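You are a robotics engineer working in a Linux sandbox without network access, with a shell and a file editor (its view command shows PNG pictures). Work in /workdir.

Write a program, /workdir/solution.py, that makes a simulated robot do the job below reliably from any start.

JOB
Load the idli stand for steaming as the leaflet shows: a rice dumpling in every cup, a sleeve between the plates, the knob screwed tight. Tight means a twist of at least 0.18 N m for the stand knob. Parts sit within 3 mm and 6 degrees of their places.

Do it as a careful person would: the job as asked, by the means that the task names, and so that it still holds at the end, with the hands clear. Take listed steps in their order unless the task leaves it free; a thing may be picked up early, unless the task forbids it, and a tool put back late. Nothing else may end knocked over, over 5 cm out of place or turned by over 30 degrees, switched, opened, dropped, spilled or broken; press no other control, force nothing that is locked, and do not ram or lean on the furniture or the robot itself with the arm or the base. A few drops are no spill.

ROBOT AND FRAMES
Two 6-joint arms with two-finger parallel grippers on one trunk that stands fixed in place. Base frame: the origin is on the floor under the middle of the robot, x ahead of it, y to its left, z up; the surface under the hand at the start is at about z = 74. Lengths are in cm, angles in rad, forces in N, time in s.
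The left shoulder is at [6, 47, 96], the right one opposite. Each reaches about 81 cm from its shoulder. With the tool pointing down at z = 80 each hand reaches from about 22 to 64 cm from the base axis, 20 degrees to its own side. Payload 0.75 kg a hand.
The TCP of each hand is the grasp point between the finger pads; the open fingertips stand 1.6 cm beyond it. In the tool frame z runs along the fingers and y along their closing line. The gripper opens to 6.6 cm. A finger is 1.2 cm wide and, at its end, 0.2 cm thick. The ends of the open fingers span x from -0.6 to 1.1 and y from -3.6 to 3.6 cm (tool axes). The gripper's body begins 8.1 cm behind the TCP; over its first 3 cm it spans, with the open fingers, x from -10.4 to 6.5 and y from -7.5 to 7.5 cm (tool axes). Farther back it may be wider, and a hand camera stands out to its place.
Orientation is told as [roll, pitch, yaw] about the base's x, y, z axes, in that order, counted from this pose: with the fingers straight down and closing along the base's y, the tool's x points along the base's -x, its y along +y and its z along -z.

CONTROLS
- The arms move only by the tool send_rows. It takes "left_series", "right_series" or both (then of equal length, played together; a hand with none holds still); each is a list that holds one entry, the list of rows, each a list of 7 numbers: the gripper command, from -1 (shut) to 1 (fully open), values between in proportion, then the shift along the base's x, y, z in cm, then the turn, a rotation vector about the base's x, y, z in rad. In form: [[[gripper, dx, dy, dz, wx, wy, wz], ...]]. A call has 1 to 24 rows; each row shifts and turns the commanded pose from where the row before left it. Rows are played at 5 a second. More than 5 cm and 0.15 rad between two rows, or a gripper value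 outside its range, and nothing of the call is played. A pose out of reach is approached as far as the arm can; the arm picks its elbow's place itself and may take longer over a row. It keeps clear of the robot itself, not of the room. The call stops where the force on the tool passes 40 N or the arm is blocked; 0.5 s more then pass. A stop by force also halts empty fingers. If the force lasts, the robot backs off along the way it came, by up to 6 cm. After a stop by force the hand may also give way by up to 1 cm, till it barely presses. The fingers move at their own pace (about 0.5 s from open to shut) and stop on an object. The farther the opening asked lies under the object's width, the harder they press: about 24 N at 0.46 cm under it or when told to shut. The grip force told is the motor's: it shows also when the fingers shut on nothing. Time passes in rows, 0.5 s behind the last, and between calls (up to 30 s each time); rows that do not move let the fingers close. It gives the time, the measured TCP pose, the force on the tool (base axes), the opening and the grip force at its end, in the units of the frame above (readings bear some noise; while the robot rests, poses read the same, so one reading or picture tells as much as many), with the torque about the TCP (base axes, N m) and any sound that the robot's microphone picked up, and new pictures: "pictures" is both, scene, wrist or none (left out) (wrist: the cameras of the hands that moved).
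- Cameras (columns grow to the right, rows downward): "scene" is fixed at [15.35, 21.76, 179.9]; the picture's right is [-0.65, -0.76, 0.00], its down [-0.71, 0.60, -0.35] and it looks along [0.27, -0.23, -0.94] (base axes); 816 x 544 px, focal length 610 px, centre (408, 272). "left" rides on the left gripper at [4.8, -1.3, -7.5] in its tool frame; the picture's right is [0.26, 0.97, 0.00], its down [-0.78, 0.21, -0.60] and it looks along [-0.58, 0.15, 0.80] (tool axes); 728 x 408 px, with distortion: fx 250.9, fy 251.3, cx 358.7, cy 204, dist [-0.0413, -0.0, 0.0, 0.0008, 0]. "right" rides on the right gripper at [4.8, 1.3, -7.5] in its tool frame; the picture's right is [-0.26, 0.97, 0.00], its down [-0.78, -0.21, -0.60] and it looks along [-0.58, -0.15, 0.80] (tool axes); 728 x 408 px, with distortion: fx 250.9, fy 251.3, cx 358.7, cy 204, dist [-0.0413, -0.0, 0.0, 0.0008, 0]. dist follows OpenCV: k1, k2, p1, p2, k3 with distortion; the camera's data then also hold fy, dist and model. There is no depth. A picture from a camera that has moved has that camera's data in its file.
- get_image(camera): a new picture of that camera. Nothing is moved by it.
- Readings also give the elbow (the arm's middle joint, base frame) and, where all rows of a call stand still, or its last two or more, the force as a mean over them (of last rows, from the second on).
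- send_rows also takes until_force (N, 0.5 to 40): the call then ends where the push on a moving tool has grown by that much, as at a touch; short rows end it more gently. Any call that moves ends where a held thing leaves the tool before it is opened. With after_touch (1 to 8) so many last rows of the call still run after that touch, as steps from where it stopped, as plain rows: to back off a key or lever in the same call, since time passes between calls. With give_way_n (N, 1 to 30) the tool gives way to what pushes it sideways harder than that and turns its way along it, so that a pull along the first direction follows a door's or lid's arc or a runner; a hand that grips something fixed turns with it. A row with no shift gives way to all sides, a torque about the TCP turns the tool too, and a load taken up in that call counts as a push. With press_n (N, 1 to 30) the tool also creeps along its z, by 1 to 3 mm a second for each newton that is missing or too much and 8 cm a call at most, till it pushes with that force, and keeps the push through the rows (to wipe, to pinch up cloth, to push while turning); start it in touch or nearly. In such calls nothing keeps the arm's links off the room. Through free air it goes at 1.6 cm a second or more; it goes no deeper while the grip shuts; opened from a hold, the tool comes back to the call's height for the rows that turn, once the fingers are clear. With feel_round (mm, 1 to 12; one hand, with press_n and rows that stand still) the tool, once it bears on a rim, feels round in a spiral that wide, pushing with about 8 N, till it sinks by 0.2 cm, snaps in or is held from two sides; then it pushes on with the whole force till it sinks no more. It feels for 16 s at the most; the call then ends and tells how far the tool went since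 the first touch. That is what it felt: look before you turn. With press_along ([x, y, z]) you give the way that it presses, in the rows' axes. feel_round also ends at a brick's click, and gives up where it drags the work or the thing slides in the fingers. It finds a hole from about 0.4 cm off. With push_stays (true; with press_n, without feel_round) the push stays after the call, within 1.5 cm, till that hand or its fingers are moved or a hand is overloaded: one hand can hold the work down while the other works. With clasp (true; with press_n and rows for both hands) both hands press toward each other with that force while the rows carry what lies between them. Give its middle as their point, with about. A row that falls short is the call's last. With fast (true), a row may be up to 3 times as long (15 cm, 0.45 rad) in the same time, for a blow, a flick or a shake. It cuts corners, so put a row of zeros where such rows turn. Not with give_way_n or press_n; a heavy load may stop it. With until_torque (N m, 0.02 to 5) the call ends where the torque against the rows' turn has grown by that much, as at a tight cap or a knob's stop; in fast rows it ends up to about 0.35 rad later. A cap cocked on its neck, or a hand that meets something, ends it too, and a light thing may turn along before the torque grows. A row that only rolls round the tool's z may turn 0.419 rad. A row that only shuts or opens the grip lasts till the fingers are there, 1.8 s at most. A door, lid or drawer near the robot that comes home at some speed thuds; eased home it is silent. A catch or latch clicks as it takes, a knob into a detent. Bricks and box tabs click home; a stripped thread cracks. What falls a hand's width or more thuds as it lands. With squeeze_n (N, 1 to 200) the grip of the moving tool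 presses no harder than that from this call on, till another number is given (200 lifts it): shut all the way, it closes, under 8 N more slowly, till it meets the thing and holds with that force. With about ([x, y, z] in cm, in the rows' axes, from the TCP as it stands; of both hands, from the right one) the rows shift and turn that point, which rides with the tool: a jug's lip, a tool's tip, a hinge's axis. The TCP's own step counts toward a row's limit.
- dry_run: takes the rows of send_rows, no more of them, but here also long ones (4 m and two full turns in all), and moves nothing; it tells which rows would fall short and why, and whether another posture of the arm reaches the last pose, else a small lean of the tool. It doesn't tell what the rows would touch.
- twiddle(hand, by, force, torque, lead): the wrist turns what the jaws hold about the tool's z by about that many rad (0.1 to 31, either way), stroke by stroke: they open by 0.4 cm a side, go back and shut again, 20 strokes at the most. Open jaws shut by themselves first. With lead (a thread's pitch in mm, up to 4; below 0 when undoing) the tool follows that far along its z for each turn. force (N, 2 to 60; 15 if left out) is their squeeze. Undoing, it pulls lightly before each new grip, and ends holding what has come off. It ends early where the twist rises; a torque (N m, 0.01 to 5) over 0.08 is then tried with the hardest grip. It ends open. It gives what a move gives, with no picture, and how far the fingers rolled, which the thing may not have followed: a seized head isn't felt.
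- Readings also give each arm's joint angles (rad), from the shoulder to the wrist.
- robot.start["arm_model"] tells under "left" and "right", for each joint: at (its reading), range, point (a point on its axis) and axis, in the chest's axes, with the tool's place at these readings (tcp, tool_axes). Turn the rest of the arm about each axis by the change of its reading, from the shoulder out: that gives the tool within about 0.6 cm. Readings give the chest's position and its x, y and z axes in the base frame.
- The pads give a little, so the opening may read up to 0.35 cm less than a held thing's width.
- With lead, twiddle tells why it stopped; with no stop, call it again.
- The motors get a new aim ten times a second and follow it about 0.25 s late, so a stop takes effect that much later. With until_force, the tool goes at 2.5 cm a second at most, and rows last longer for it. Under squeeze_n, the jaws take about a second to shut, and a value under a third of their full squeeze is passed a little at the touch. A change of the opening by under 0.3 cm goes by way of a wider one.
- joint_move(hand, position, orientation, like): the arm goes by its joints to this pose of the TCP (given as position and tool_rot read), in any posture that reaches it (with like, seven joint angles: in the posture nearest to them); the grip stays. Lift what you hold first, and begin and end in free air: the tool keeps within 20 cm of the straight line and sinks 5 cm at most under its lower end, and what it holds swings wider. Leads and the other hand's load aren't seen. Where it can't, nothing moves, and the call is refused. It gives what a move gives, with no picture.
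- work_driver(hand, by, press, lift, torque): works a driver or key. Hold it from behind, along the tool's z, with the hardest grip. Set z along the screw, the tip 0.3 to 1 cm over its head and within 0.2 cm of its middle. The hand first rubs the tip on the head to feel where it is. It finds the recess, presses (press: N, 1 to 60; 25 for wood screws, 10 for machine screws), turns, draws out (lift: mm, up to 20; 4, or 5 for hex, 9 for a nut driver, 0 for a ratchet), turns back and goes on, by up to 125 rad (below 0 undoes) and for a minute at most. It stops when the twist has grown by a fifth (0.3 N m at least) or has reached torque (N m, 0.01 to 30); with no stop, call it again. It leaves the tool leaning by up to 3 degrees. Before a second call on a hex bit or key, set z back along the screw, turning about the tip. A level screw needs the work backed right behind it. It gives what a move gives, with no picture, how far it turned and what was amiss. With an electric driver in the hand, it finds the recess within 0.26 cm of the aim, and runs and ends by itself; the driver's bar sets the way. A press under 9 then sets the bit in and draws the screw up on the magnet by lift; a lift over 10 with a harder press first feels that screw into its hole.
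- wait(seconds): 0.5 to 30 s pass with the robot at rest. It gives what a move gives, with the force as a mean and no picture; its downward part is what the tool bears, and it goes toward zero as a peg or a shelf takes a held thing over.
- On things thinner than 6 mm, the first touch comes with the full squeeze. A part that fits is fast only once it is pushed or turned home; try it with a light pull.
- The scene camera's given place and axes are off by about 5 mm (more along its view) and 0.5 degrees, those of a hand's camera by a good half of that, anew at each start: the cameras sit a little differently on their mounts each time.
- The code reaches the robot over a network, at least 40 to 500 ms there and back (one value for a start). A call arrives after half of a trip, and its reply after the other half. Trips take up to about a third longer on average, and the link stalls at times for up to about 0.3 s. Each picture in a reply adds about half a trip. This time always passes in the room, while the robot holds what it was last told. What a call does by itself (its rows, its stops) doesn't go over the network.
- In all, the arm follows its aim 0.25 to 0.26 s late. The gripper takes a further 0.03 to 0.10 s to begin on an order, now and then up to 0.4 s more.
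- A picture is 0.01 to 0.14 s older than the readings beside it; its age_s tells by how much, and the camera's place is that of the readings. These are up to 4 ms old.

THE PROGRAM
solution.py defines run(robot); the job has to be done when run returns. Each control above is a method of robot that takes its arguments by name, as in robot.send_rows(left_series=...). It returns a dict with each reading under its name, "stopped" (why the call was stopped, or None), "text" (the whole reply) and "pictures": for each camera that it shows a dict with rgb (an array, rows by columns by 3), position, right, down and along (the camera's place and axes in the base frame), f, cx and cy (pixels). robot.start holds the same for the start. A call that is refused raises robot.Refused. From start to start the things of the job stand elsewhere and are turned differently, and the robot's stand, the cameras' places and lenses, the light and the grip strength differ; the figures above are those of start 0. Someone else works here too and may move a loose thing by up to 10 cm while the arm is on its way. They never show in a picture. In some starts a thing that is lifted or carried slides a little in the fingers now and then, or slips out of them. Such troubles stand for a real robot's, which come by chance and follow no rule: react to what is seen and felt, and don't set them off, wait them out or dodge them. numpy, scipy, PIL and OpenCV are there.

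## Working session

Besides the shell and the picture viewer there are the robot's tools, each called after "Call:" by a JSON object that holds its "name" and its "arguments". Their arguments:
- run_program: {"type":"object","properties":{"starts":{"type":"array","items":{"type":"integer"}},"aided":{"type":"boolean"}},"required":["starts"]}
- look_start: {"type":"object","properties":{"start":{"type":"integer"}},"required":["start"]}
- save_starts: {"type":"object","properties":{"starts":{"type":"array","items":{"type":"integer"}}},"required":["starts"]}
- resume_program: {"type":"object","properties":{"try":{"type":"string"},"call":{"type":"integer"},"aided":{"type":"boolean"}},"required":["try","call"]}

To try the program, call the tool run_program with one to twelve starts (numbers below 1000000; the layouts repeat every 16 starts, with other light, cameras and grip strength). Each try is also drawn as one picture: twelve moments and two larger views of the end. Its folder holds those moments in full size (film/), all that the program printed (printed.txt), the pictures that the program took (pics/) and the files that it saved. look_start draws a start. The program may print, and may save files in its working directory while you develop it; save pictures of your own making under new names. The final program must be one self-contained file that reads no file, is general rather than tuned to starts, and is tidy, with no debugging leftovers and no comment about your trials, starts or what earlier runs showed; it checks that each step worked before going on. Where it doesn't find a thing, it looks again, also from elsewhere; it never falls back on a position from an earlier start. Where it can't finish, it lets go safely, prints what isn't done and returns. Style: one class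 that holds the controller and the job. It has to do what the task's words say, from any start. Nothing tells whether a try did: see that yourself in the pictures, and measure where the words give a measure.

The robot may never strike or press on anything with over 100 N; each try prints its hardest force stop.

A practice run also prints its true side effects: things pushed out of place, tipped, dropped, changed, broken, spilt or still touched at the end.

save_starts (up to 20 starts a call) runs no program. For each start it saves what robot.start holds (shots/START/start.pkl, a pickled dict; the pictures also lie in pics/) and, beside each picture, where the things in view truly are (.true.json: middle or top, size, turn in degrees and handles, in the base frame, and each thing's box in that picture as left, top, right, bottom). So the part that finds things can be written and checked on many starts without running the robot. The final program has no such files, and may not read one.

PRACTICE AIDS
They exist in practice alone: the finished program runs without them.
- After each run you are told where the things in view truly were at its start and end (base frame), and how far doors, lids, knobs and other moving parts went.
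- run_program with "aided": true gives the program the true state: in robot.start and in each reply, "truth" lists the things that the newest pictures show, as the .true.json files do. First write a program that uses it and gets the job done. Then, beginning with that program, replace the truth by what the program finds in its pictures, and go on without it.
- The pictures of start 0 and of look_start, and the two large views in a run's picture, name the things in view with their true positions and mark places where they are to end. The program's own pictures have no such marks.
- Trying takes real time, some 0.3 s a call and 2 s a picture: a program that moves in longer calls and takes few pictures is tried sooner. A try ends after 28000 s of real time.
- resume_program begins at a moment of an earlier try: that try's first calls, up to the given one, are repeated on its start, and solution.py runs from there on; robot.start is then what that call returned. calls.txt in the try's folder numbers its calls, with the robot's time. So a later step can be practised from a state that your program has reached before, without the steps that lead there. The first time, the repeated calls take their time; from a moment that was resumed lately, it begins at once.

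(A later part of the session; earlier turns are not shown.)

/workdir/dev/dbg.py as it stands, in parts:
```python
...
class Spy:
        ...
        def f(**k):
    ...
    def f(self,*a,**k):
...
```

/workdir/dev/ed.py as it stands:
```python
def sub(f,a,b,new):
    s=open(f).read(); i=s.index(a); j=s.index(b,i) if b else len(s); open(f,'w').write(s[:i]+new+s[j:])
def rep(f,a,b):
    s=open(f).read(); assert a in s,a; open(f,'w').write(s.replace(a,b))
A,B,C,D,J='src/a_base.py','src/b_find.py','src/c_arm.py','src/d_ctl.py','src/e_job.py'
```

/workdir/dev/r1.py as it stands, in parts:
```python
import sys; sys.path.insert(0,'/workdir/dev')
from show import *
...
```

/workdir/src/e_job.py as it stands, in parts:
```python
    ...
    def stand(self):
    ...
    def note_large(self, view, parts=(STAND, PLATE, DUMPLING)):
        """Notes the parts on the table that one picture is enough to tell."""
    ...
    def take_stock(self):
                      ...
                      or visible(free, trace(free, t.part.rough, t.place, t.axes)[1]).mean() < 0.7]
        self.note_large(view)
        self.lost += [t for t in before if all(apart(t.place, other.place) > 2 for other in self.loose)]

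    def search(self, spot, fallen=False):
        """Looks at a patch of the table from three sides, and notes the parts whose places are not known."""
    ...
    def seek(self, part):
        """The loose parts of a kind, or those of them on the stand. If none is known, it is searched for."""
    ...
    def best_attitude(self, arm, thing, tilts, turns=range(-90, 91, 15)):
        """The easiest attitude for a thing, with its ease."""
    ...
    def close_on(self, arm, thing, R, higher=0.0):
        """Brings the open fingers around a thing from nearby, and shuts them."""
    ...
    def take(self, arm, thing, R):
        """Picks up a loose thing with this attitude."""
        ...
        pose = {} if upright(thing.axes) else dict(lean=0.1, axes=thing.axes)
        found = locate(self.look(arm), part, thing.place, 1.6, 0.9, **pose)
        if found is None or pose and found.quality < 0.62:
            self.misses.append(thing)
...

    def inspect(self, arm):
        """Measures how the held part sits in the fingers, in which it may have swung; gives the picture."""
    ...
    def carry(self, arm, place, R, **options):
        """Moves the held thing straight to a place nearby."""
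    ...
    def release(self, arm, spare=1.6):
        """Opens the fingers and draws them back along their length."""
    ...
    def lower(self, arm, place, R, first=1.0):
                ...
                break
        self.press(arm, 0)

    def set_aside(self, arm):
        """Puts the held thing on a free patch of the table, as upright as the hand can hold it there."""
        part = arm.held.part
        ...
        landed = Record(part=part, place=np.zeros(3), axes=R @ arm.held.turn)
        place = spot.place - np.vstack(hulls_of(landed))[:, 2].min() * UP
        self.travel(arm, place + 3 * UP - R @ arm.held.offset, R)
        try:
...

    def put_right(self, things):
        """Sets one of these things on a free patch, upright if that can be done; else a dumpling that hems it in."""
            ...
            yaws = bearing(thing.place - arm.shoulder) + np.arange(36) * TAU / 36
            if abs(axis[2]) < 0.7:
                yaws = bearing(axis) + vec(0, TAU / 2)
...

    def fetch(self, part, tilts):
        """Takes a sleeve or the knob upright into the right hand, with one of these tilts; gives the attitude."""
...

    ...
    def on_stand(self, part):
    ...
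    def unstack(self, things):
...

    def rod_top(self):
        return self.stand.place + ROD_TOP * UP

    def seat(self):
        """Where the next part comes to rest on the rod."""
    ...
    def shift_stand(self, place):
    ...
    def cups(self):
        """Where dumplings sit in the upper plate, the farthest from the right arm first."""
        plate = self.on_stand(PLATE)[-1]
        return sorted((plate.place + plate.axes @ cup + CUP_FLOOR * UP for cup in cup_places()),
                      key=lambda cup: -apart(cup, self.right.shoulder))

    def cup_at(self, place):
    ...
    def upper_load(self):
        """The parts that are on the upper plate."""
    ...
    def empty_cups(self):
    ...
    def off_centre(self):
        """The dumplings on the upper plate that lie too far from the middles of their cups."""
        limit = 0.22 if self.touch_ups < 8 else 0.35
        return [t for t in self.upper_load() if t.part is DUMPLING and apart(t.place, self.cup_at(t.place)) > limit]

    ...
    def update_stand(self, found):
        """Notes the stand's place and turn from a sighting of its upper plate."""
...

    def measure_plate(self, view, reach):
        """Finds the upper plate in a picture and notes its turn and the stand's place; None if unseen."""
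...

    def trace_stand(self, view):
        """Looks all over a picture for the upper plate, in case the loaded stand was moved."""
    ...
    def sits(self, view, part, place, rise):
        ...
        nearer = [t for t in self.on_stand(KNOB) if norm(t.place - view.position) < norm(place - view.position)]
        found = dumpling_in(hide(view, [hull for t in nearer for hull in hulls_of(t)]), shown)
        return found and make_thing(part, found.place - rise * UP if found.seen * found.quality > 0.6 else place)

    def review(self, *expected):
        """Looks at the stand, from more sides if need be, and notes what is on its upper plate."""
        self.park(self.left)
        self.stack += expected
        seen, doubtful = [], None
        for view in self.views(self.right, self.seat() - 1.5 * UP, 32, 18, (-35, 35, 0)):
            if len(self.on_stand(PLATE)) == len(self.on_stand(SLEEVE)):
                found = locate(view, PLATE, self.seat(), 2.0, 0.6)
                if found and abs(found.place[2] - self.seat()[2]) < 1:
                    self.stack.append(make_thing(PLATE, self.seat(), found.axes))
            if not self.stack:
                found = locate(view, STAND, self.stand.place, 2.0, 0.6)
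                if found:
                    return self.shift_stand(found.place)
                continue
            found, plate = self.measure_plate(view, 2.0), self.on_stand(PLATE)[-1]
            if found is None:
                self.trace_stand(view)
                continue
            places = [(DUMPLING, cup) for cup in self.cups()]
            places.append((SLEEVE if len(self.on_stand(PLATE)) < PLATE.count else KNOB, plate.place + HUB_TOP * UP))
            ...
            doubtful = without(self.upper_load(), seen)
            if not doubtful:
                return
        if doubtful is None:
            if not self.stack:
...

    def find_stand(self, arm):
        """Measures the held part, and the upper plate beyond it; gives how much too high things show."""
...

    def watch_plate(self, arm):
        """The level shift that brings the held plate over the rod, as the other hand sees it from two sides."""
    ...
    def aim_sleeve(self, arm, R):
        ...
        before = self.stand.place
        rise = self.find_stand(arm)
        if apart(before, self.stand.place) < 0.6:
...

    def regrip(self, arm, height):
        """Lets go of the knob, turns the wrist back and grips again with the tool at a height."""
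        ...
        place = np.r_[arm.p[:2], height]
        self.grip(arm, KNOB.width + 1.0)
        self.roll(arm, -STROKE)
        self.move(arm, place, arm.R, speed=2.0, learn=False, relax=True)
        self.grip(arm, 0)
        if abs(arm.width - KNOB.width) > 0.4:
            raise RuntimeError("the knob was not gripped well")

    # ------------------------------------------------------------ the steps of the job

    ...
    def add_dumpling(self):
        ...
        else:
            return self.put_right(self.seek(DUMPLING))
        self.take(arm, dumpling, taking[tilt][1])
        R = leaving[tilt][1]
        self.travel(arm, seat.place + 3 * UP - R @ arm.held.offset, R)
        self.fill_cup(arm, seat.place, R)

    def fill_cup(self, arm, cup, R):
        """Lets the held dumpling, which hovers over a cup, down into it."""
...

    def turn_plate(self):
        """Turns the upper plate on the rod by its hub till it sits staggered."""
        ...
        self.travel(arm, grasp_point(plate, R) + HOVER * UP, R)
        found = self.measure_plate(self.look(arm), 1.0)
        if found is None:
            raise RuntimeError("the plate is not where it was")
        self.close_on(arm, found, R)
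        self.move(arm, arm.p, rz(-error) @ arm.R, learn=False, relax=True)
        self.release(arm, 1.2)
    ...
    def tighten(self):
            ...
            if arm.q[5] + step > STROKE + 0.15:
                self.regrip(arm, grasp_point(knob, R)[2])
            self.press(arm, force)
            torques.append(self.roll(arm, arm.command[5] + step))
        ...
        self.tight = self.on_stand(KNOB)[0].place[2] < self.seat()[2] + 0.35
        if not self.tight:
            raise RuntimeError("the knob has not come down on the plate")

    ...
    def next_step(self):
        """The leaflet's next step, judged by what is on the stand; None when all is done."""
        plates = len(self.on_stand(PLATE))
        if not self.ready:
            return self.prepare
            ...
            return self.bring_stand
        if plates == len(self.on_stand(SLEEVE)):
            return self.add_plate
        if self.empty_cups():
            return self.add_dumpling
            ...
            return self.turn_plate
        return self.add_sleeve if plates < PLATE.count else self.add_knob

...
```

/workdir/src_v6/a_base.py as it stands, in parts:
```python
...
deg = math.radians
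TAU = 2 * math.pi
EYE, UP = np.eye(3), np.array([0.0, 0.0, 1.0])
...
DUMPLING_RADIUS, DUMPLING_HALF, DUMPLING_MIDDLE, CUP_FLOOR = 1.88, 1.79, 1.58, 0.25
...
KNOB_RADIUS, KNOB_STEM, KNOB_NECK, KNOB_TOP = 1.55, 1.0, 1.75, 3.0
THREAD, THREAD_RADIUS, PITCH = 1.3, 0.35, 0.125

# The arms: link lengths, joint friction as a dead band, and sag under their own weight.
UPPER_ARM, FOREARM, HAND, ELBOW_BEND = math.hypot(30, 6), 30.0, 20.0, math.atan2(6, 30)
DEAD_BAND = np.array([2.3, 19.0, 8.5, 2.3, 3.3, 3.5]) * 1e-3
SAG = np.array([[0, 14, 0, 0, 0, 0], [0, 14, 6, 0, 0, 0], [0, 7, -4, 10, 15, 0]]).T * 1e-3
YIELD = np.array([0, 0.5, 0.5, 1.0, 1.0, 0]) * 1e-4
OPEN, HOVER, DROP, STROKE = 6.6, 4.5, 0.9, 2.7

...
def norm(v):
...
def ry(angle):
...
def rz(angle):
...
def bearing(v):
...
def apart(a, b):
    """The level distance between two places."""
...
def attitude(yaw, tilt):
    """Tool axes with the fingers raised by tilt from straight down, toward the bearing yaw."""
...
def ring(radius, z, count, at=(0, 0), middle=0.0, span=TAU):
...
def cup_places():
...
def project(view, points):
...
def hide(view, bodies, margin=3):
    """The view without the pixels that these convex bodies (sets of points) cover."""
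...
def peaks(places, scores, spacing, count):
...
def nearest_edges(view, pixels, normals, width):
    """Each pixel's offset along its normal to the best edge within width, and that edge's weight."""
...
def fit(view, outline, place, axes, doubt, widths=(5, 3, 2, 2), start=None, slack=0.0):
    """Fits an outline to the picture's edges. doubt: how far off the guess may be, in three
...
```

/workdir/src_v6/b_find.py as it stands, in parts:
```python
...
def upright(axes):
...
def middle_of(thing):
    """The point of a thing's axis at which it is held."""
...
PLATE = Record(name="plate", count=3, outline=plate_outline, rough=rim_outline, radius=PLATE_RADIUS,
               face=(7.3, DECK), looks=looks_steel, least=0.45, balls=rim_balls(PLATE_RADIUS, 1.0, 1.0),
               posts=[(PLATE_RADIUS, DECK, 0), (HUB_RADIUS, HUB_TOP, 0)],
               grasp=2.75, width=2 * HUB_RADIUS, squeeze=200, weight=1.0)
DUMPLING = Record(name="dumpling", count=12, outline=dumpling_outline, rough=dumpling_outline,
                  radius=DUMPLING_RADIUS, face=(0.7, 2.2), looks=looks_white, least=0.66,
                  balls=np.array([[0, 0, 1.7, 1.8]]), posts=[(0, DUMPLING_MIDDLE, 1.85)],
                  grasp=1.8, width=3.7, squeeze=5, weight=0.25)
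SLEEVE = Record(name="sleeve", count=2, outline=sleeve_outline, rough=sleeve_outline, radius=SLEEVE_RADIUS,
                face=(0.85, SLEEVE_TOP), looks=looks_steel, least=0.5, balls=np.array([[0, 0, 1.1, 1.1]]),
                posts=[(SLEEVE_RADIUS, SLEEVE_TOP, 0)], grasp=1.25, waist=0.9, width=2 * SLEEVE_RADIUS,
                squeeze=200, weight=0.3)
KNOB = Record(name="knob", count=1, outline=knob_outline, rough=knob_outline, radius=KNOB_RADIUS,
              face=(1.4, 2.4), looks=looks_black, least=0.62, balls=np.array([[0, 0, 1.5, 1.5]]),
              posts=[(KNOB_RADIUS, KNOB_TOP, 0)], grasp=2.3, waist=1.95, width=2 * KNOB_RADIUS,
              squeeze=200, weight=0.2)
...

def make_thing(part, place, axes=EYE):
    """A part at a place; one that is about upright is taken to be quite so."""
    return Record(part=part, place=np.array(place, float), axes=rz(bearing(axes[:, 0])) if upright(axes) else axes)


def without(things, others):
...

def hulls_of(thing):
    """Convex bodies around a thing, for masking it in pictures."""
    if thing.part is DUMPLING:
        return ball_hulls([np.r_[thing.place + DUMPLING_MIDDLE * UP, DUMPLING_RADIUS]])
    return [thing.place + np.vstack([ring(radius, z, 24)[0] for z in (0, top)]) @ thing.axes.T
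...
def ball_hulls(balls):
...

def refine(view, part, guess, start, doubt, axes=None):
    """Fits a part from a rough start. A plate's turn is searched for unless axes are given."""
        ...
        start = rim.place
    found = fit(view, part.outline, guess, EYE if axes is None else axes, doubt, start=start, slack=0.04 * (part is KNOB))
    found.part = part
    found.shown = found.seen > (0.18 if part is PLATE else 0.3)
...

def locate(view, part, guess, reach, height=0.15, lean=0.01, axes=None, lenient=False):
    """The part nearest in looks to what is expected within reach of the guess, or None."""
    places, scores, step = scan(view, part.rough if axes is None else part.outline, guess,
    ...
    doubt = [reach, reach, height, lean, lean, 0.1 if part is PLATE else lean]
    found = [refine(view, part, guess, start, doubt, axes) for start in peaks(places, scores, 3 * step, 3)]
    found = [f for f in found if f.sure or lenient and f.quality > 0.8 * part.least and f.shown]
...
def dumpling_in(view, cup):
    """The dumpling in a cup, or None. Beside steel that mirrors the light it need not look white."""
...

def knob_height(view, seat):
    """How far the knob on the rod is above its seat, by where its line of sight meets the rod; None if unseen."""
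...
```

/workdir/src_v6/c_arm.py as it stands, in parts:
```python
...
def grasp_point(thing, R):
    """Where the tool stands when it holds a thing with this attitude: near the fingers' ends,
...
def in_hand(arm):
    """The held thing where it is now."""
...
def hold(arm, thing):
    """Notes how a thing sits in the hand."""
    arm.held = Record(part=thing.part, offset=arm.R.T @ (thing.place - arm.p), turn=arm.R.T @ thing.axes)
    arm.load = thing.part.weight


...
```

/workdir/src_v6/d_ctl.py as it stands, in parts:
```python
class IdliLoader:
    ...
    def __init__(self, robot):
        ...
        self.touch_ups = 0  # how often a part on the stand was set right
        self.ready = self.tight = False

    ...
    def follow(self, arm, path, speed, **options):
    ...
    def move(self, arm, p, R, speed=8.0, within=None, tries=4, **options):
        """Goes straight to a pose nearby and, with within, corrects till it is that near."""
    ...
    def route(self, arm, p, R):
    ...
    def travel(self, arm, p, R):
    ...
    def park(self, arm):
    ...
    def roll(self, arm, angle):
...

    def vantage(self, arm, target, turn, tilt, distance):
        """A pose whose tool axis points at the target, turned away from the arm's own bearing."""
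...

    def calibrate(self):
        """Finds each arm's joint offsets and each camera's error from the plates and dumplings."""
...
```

```bash
cd /workdir && cat > dev/edit7.py <<'E'
import sys; sys.path.insert(0,'/workdir/dev')
from ed import *
rep(A,"OPEN, HOVER, DROP, STROKE = 6.6, 4.5, 0.9, 2.7","OPEN, HOVER, DROP, STROKE = 6.6, 4.5, 0.5, 2.7")
rep(A,"""THREAD, THREAD_RADIUS, PITCH = 1.3, 0.35, 0.125
""","""THREAD, THREAD_RADIUS, PITCH = 1.3, 0.35, 0.125

# A dumpling's profile (radius, height over its middle) from the rim of its flat foot up,
# and the tilts in degrees at which it can come to rest.
DUMPLING_PROFILE = np.array([(0.92, -1.7), (1.58, -1.04), (1.83, -0.51), (1.91, 0), (1.84, 0.46),
                             (1.66, 0.87), (1.36, 1.25), (0.97, 1.54), (0.42, 1.75)])
DUMPLING_TILTS = (0, 45, 64, 82, 99, 113, 128, 143, 159, 180)
""")
rep(B,"grasp=1.8, width=3.7, squeeze=5, weight=0.25)","grasp=1.8, waist=DUMPLING_MIDDLE, width=3.7, squeeze=5, weight=0.25)")
rep(B,'''def make_thing(part, place, axes=EYE):
    """A part at a place; one that is about upright is taken to be quite so."""
    return Record(part=part, place=np.array(place, float), axes=rz(bearing(axes[:, 0])) if upright(axes) else axes)
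''','''def make_thing(part, place, axes=EYE, sound=False):
    """A part at a place; one that is about upright is taken to be quite so.
    A dumpling is sound when it is known to stand on its flat foot."""
    return Record(part=part, place=np.array(place, float), sound=sound,
                  axes=rz(bearing(axes[:, 0])) if upright(axes) else axes)
''')
rep(B,"return ball_hulls([np.r_[thing.place + DUMPLING_MIDDLE * UP, DUMPLING_RADIUS]])","return ball_hulls([np.r_[thing.place + DUMPLING_MIDDLE * thing.axes[:, 2], DUMPLING_RADIUS]])")
rep(B,"def refine(view, part, guess, start, doubt, axes=None):","def refine(view, part, guess, start, doubt, axes=None, rough=False):")
rep(B,"""    found = fit(view, part.outline, guess, EYE if axes is None else axes, doubt, start=start, slack=0.04 * (part is KNOB))
""","""    slack = 0.04 if rough or part is KNOB else 0.0
    found = fit(view, part.outline, guess, EYE if axes is None else axes, doubt, start=start, slack=slack)
""")
rep(B,'''def locate(view, part, guess, reach, height=0.15, lean=0.01, axes=None, lenient=False):
    """The part nearest in looks to what is expected within reach of the guess, or None."""''','''def locate(view, part, guess, reach, height=0.15, lean=0.01, axes=None, lenient=False, rough=False):
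    """The part nearest in looks to what is expected within reach of the guess, or None.
    lenient lets fainter edges and any colour pass, rough an outline that is a little out of shape."""''')
rep(B,"refine(view, part, guess, start, doubt, axes) for start in peaks(places, scores, 3 * step, 3)]","refine(view, part, guess, start, doubt, axes, rough) for start in peaks(places, scores, 3 * step, 3)]")
rep(B,'''def knob_height(view, seat):''','''def silhouette_misfit(view, middle, tops):
    """For each way that a dumpling's top may point, how badly its silhouette matches a picture."""
    count, radius, eye = 72, 1.83, view.position - middle
    circle, share = ring(1, 0, count)[0], radius / norm(eye)
    frame = rz(bearing(eye)) @ ry(math.acos(eye[2] / norm(eye)))
    normals = (math.sqrt(1 - share ** 2) * circle + share * UP) @ frame.T
    pixels = project(view, middle + radius * normals)
    outward = 100 * (project(view, middle + (radius + 0.01) * normals) - pixels)
    scale = np.linalg.norm(outward, axis=1)
    offset, weight = nearest_edges(view, pixels, outward / scale[:, None], 4)
    cosine = np.clip(tops @ normals.T, -1, 1)
    support = (np.dstack([np.sqrt(1 - cosine ** 2), cosine]) @ DUMPLING_PROFILE.T).max(2)
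    radii = np.min([np.roll(support, k, 1) / math.cos(k * TAU / count) for k in range(-6, 7)], axis=0)
    wrong, size_and_shift, trust = radius + offset / scale - radii, circle + UP, np.tile(weight, (len(tops), 1))
    for width in (0.1, 0.05, 0.02):
        H = np.einsum("nk,ki,kj->nij", trust, size_and_shift, size_and_shift) + 1e-6 * EYE
        rest = wrong - np.linalg.solve(H, ((trust * wrong) @ size_and_shift)[..., None])[..., 0] @ size_and_shift.T
        trust = weight / (1 + (rest / width) ** 2)
    return np.log1p((rest / 0.02) ** 2) @ weight


def dumpling_pose(views, middle):
    """A dumpling as it lies, by where its flat foot blunts its silhouette; None with under three good pictures."""
    fits = [(view, locate(view, DUMPLING, middle - DUMPLING_MIDDLE * UP, 1.2, 0.6, rough=True)) for view in views]
    middles = [(view, f.place + DUMPLING_MIDDLE * UP) for view, f in fits if f and f.seen > 0.75]
    if len(middles) < 3:
        return None
    options = np.array([rz(k * TAU / 36) @ ry(deg(tilt)) for tilt in DUMPLING_TILTS for k in range(36)])
    axes = options[np.argmin(sum(silhouette_misfit(view, at, options[:, :, 2]) for view, at in middles))]
    place = np.mean([at for _, at in middles], axis=0) - DUMPLING_MIDDLE * axes[:, 2]
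    return make_thing(DUMPLING, place, axes, sound=upright(axes))


def knob_height(view, seat):''')

# looking
sub(D,"    def vantage(self","    def calibrate",'''    def pictures(self, arm, poses):
        """Pictures from those of these poses that the hand can get to."""
        for pose in poses:
            path = self.route(arm, *pose)
            if path is not None:
                self.follow(arm, path, 19.0, relax=True)
                yield self.look(arm)

    def views(self, arm, target, tilt, distance, turns):
        """Pictures with the tool pointing at a target from several sides, in degrees from the arm's own."""
        attitudes = [attitude(bearing(target - arm.shoulder) + deg(turn), deg(tilt)) for turn in turns]
        return self.pictures(arm, [(target - distance * R[:, 2], R) for R in attitudes])

''')
rep(D,"""        self.ready = self.tight = False""","""        self.turnings = 0  # how often a dumpling was handled to stand it on its foot
        self.ready = self.tight = False""")

# keeping track
rep(J,"""        self.note_large(view)
        self.lost +=""","""        self.note_large(view)
        for t in self.loose:
            t.sound = not self.ready or any(old.sound and apart(old.place, t.place) < 0.8 for old in before)
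        self.lost +=""")
rep(J,"""        found = locate(self.look(arm), part, thing.place, 1.6, 0.9, **pose)
""","""        found = locate(self.look(arm), part, thing.place, 1.6, 0.9, rough=part is DUMPLING and not thing.sound, **pose)
""")
rep(J,"""        place = spot.place - np.vstack(hulls_of(landed))[:, 2].min() * UP
""","""        place = spot.place - np.r_[middle_of(landed)[:2], np.vstack(hulls_of(landed))[:, 2].min()]
""")
rep(J,"if abs(axis[2]) < 0.7:","if abs(axis[2]) < 0.85:")
rep(J,'''    def fetch(self, part, tilts):''','''    def unsound(self, things):
        """The dumplings among some things that may lie tilted, as long as there is patience for them."""
        return [t for t in things if t.part is DUMPLING and not t.sound and self.turnings < 16]

    def stand_up(self, dumpling):
        """Looks from all round at a dumpling that was displaced, and turns it over unless it stands on its foot."""
        arm, middle = self.right, middle_of(dumpling)
        self.park(self.left)
        self.grip(arm, OPEN)
        others = [hull for t in without(self.loose, [dumpling]) for hull in hulls_of(t)]
        views = [hide(view, others) for view in self.views(arm, middle, 33, 5.5, range(-150, 151, 60))]
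        found = dumpling_pose(views, middle)
        if found:
            vars(dumpling).update(vars(found))
        if not dumpling.sound:
            self.turnings += 1
            self.put_right([dumpling])

    def fetch(self, part, tilts):''')
rep(J,"limit = 0.22 if self.touch_ups < 8 else 0.35","limit = 0.2 if self.touch_ups < 8 else 0.3 if self.touch_ups < 14 else 1.0")
rep(J,'''        found = dumpling_in(hide(view, [hull for t in nearer for hull in hulls_of(t)]), shown)
        return found and make_thing(part, found.place - rise * UP if found.seen * found.quality > 0.6 else place)
''','''        found = dumpling_in(hide(view, [hull for t in nearer for hull in hulls_of(t)]), shown)
        return found and make_thing(part, place, sound=any(t.sound for t in self.stack if norm(t.place - place) < 1))

    def gauge_cups(self):
        """Measures from straight above how each dumpling on the upper plate lies in its cup."""
        arm, plate = self.right, self.on_stand(PLATE)[-1]
        eye = np.r_[plate.place[:2], max(self.rod_top()[2] + 14, plate.place[2] + 21.5)]
        attitudes = [attitude(bearing(eye - arm.shoulder) + deg(turn), deg(-20)) for turn in (-125, 125)]
        waiting = [t for t in self.upper_load() if t.part is DUMPLING]
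        self.grip(arm, OPEN)
        for view in self.pictures(arm, [(eye - R @ arm.lens_place, R) for R in attitudes]):
            found = self.locate_plate(view, 1.5)
            for dumpling in waiting if found else []:
                cup = self.cup_at(dumpling.place)
                shown = min(cups_of(found), key=lambda other: apart(other, cup))
                seen = dumpling_in(view, shown)
                if seen and seen.seen > 0.7:
                    dumpling.place = cup + (seen.place - shown) * [1, 1, 0]
                    waiting = without(waiting, [dumpling])
            if not waiting:
                return
''')
rep(J,'''        plate = self.on_stand(PLATE)[-1]
        return sorted((plate.place + plate.axes @ cup + CUP_FLOOR * UP for cup in cup_places()),
                      key=lambda cup: -apart(cup, self.right.shoulder))
''','''        return sorted(cups_of(self.on_stand(PLATE)[-1]), key=lambda cup: -apart(cup, self.right.shoulder))
''')
rep(B,'''def hulls_of(thing):''','''def cups_of(plate):
    return [plate.place + plate.axes @ cup + CUP_FLOOR * UP for cup in cup_places()]


def hulls_of(thing):''')
sub(J,"    def measure_plate(self","    def trace_stand",'''    def locate_plate(self, view, reach):
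        """The upper plate as a picture shows it, or None."""
        plate = self.on_stand(PLATE)[-1]
        hands = [in_hand(arm) for arm in self.arms if arm.held]
        view = hide(view, [hull for t in self.upper_load() + hands for hull in hulls_of(t)])
        tries = (locate(view, PLATE, plate.place, reach, 0.5, 0.01, axes) for axes in (plate.axes, None))
        return max((f for f in tries if f and abs(f.place[2] - plate.place[2]) < 1),
                   key=lambda f: f.quality, default=None)

    def find_stand(self, view):
        """Notes the stand's place from a picture of its upper plate; gives how much too high things show."""
        found = self.locate_plate(view, 1.2)
        if found is None:
            raise RuntimeError("the stand is not where it was")
        self.update_stand(found)
        return found.place[2] - self.on_stand(PLATE)[-1].place[2]

''')
rep(J,'''            found, plate = self.measure_plate(view, 2.0), self.on_stand(PLATE)[-1]
            if found is None:
                self.trace_stand(view)
                continue
''','''            found, plate = self.locate_plate(view, 2.0), self.on_stand(PLATE)[-1]
            if found is None:
                self.trace_stand(view)
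                continue
            self.update_stand(found)
''')
rep(J,'''            if not doubtful:
                return
''','''            if not doubtful:
                return None if self.empty_cups() or self.awaits_plate() else self.gauge_cups()
''')
rep(J,"            if len(self.on_stand(PLATE)) == len(self.on_stand(SLEEVE)):\n","            if self.awaits_plate():\n")
rep(J,'''    def rod_top(self):''','''    def awaits_plate(self):
        return len(self.on_stand(PLATE)) == len(self.on_stand(SLEEVE))

    def rod_top(self):''')
sub(J,"    def find_stand(self, arm):","    def watch_plate","")
rep(J,"self.find_stand(arm)","self.find_stand(self.inspect(arm))")
sub(J,"    def regrip(self","    # ------------------------------------------------------------ the steps",'''    def grip_knob(self, arm):
        """Winds the open hand back and grips the knob on the wrist's axis, lest turning it rock the stand.
        Two pictures half a turn apart cancel the camera's own error."""
        knob, places = self.on_stand(KNOB)[0], []
        for angle in (TAU / 2 - STROKE, -STROKE):
            self.roll(arm, angle)
            found = locate(self.look(arm), KNOB, knob.place, 0.8, 0.5, lenient=True)
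            places += [found.place] if found else []
        self.shift_stand(np.mean(places, axis=0) if len(places) == 2 else arm.p)
        R = attitude(bearing(-arm.R[:, 0]), 0)
        self.move(arm, grasp_point(knob, R), R, speed=2.0, within=0.07, relax=True)
        self.grip(arm, 0, squeeze_n=KNOB.squeeze)
        arm.gripped = KNOB.width
        if abs(arm.width - KNOB.width) > 0.4:
            raise RuntimeError("the knob was not gripped well")

''')
rep(J,'''            return self.put_right(self.seek(DUMPLING))
        self.take(arm, dumpling, taking[tilt][1])
''','''            return self.put_right(self.seek(DUMPLING))
        if self.unsound([dumpling]):
            return self.stand_up(dumpling)
        sound = dumpling.sound
        self.take(arm, dumpling, taking[tilt][1])
''')
sub(J,"        self.fill_cup(arm, seat.place, R)","    def turn_plate",'''        rise = self.find_stand(self.inspect(arm))
        cup = self.cup_at(seat.place)
        self.carry(arm, cup + (rise + DROP) * UP, R, speed=5.0, within=0.1, relax=True)
        self.release(arm, 0.9)
        self.stack.append(make_thing(DUMPLING, cup, sound=sound))
        if not self.empty_cups() or not dumpling_in(self.look(arm), cup + rise * UP):
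            self.review()

    def grip_in_cup(self, dumpling):
        """Grips a dumpling above the rim of its cup; gives it as seen, and the attitude."""
        arm = self.right
        self.unstack([dumpling])
        raised = make_thing(DUMPLING, dumpling.place + 0.5 * UP)
        R = self.best_attitude(arm, raised, (12, 20, 28), range(-120, 121, 10))[1]
        self.stack.append(dumpling)
        self.grip(arm, DUMPLING.width + 1.1)
        self.travel(arm, grasp_point(dumpling, R) - HOVER * R[:, 2], R)
        view = self.look(arm)
        found = locate(view, DUMPLING, dumpling.place, 0.8, 0.4, lenient=True, rough=not dumpling.sound)
        if found is None:
            rise = self.find_stand(view)
            found = make_thing(DUMPLING, dumpling.place + rise * UP)
        self.close_on(arm, found, R, higher=0.4)
        return found, R

    def centre_dumpling(self):
        """Slides a dumpling that lies off the middle of its cup to the middle."""
        arm, dumpling = self.right, self.off_centre()[0]
        shift = self.cup_at(dumpling.place) - dumpling.place
        self.touch_ups += 1
        found, R = self.grip_in_cup(dumpling)
        across = (found.place - arm.p) @ arm.R[:, 1] * arm.R[:, 1]
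        self.move(arm, arm.p + across + shift + 0.1 * UP, R, speed=2.0, within=0.07, relax=True)
        self.release(arm, 0.9)
        self.review()

    def lift_out(self):
        """Takes out a dumpling that fell into a cup, as the cup hides how it lies."""
        arm, dumpling = self.right, self.unsound(self.upper_load())[0]
        self.turnings += 1
        found, R = self.grip_in_cup(dumpling)
        self.unstack([dumpling])
        hold(arm, found)
        self.carry(arm, found.place + 3 * UP, R, speed=4.0)
        self.set_aside(arm)

''')
rep(J,'''        found = self.measure_plate(self.look(arm), 1.0)
        if found is None:
            raise RuntimeError("the plate is not where it was")
        self.close_on(arm, found, R)
''','''        self.close_on(arm, plate, R, higher=self.find_stand(self.look(arm)))
''')
rep(J,'''        self.grip(arm, KNOB.width + 1.0)
        self.travel(arm, grasp_point(knob, R) + HOVER * UP, R)
        found = self.measure_plate(self.look(arm), 1.2)
        if found is None:
            raise RuntimeError("the stand is not where it was")
        self.close_on(arm, knob, R)
''','''        self.grip(arm, KNOB.width + 1.6)
        self.travel(arm, grasp_point(knob, R) + HOVER * UP, R)
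        self.find_stand(self.look(arm))
        self.move(arm, grasp_point(knob, R), R, speed=5.0, within=0.15, relax=True)
        self.grip_knob(arm)
''')
rep(J,'''                self.regrip(arm, grasp_point(knob, R)[2])
''','''                self.press(arm, 0)
                self.grip(arm, KNOB.width + 1.6)
                self.grip_knob(arm)
''')
rep(J,'''        plates = len(self.on_stand(PLATE))
        if not self.ready:''','''        if not self.ready:''')
rep(J,'''        if plates == len(self.on_stand(SLEEVE)):
            return self.add_plate
''','''        if self.awaits_plate():
            return self.add_plate
        if self.unsound(self.upper_load()):
            return self.lift_out
''')
rep(J,"return self.add_sleeve if plates < PLATE.count else self.add_knob","return self.add_sleeve if len(self.on_stand(PLATE)) < PLATE.count else self.add_knob")
rep(J,'''        if not self.tight:
            undone.append("the knob''','''        if not all(t.sound for t in self.on_stand(DUMPLING)):
            undone.append("a dumpling may lie tilted")
        if not self.tight:
            undone.append("the knob''')
rep(C,"    arm.load = thing.part.weight\n","    arm.load, arm.snags = thing.part.weight, 0\n")
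E
python3 dev/edit7.py && grep -n "measure_plate\|vantage\|snags\|rough" src/*.py | cut -c1-170
```

```text
src/b_find.py:47:STAND = Record(name="stand", count=1, outline=stand_outline, rough=stand_outline, radius=BASE_RADIUS,
src/b_find.py:51:PLATE = Record(name="plate", count=3, outline=plate_outline, rough=rim_outline, radius=PLATE_RADIUS,
src/b_find.py:55:DUMPLING = Record(name="dumpling", count=12, outline=dumpling_outline, rough=dumpling_outline,
src/b_find.py:59:SLEEVE = Record(name="sleeve", count=2, outline=sleeve_outline, rough=sleeve_outline, radius=SLEEVE_RADIUS,
src/b_find.py:63:KNOB = Record(name="knob", count=1, outline=knob_outline, rough=knob_outline, radius=KNOB_RADIUS,
src/b_find.py:116:def refine(view, part, guess, start, doubt, axes=None, rough=False):
src/b_find.py:117:    """Fits a part from a rough start. A plate's turn is searched for unless axes are given."""
src/b_find.py:124:    slack = 0.04 if rough or part is KNOB else 0.0
src/b_find.py:132:def locate(view, part, guess, reach, height=0.15, lean=0.01, axes=None, lenient=False, rough=False):
src/b_find.py:134:    lenient lets fainter edges and any colour pass, rough an outline that is a little out of shape."""
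src/b_find.py:135:    places, scores, step = scan(view, part.rough if axes is None else part.outline, guess,
src/b_find.py:138:    found = [refine(view, part, guess, start, doubt, axes, rough) for start in peaks(places, scores, 3 * step, 3)]
src/b_find.py:186:    fits = [(view, locate(view, DUMPLING, middle - DUMPLING_MIDDLE * UP, 1.2, 0.6, rough=True)) for view in views]
src/b_find.py:234:    places, scores, _ = zip(*(scan(view, part.rough, tile, axes, 3.1) for tile in tiles))
src/c_arm.py:12:                 snags=0, adrift=True)
src/c_arm.py:88:    arm.load, arm.snags = thing.part.weight, 0
src/e_job.py:56:                      or visible(free, trace(free, t.part.rough, t.place, t.axes)[1]).mean() < 0.7]
src/e_job.py:145:        found = locate(self.look(arm), part, thing.place, 1.6, 0.9, rough=part is DUMPLING and not thing.sound, **pose)
src/e_job.py:155:        arm.held.offset[1], arm.snags = 0, 0
src/e_job.py:577:        found = locate(view, DUMPLING, dumpling.place, 0.8, 0.4, lenient=True, rough=not dumpling.sound)
src/e_job.py:697:        arm.snags += 1
src/e_job.py:698:        if arm.held and (arm.width < 0.78 * arm.gripped or arm.snags > 3):
```

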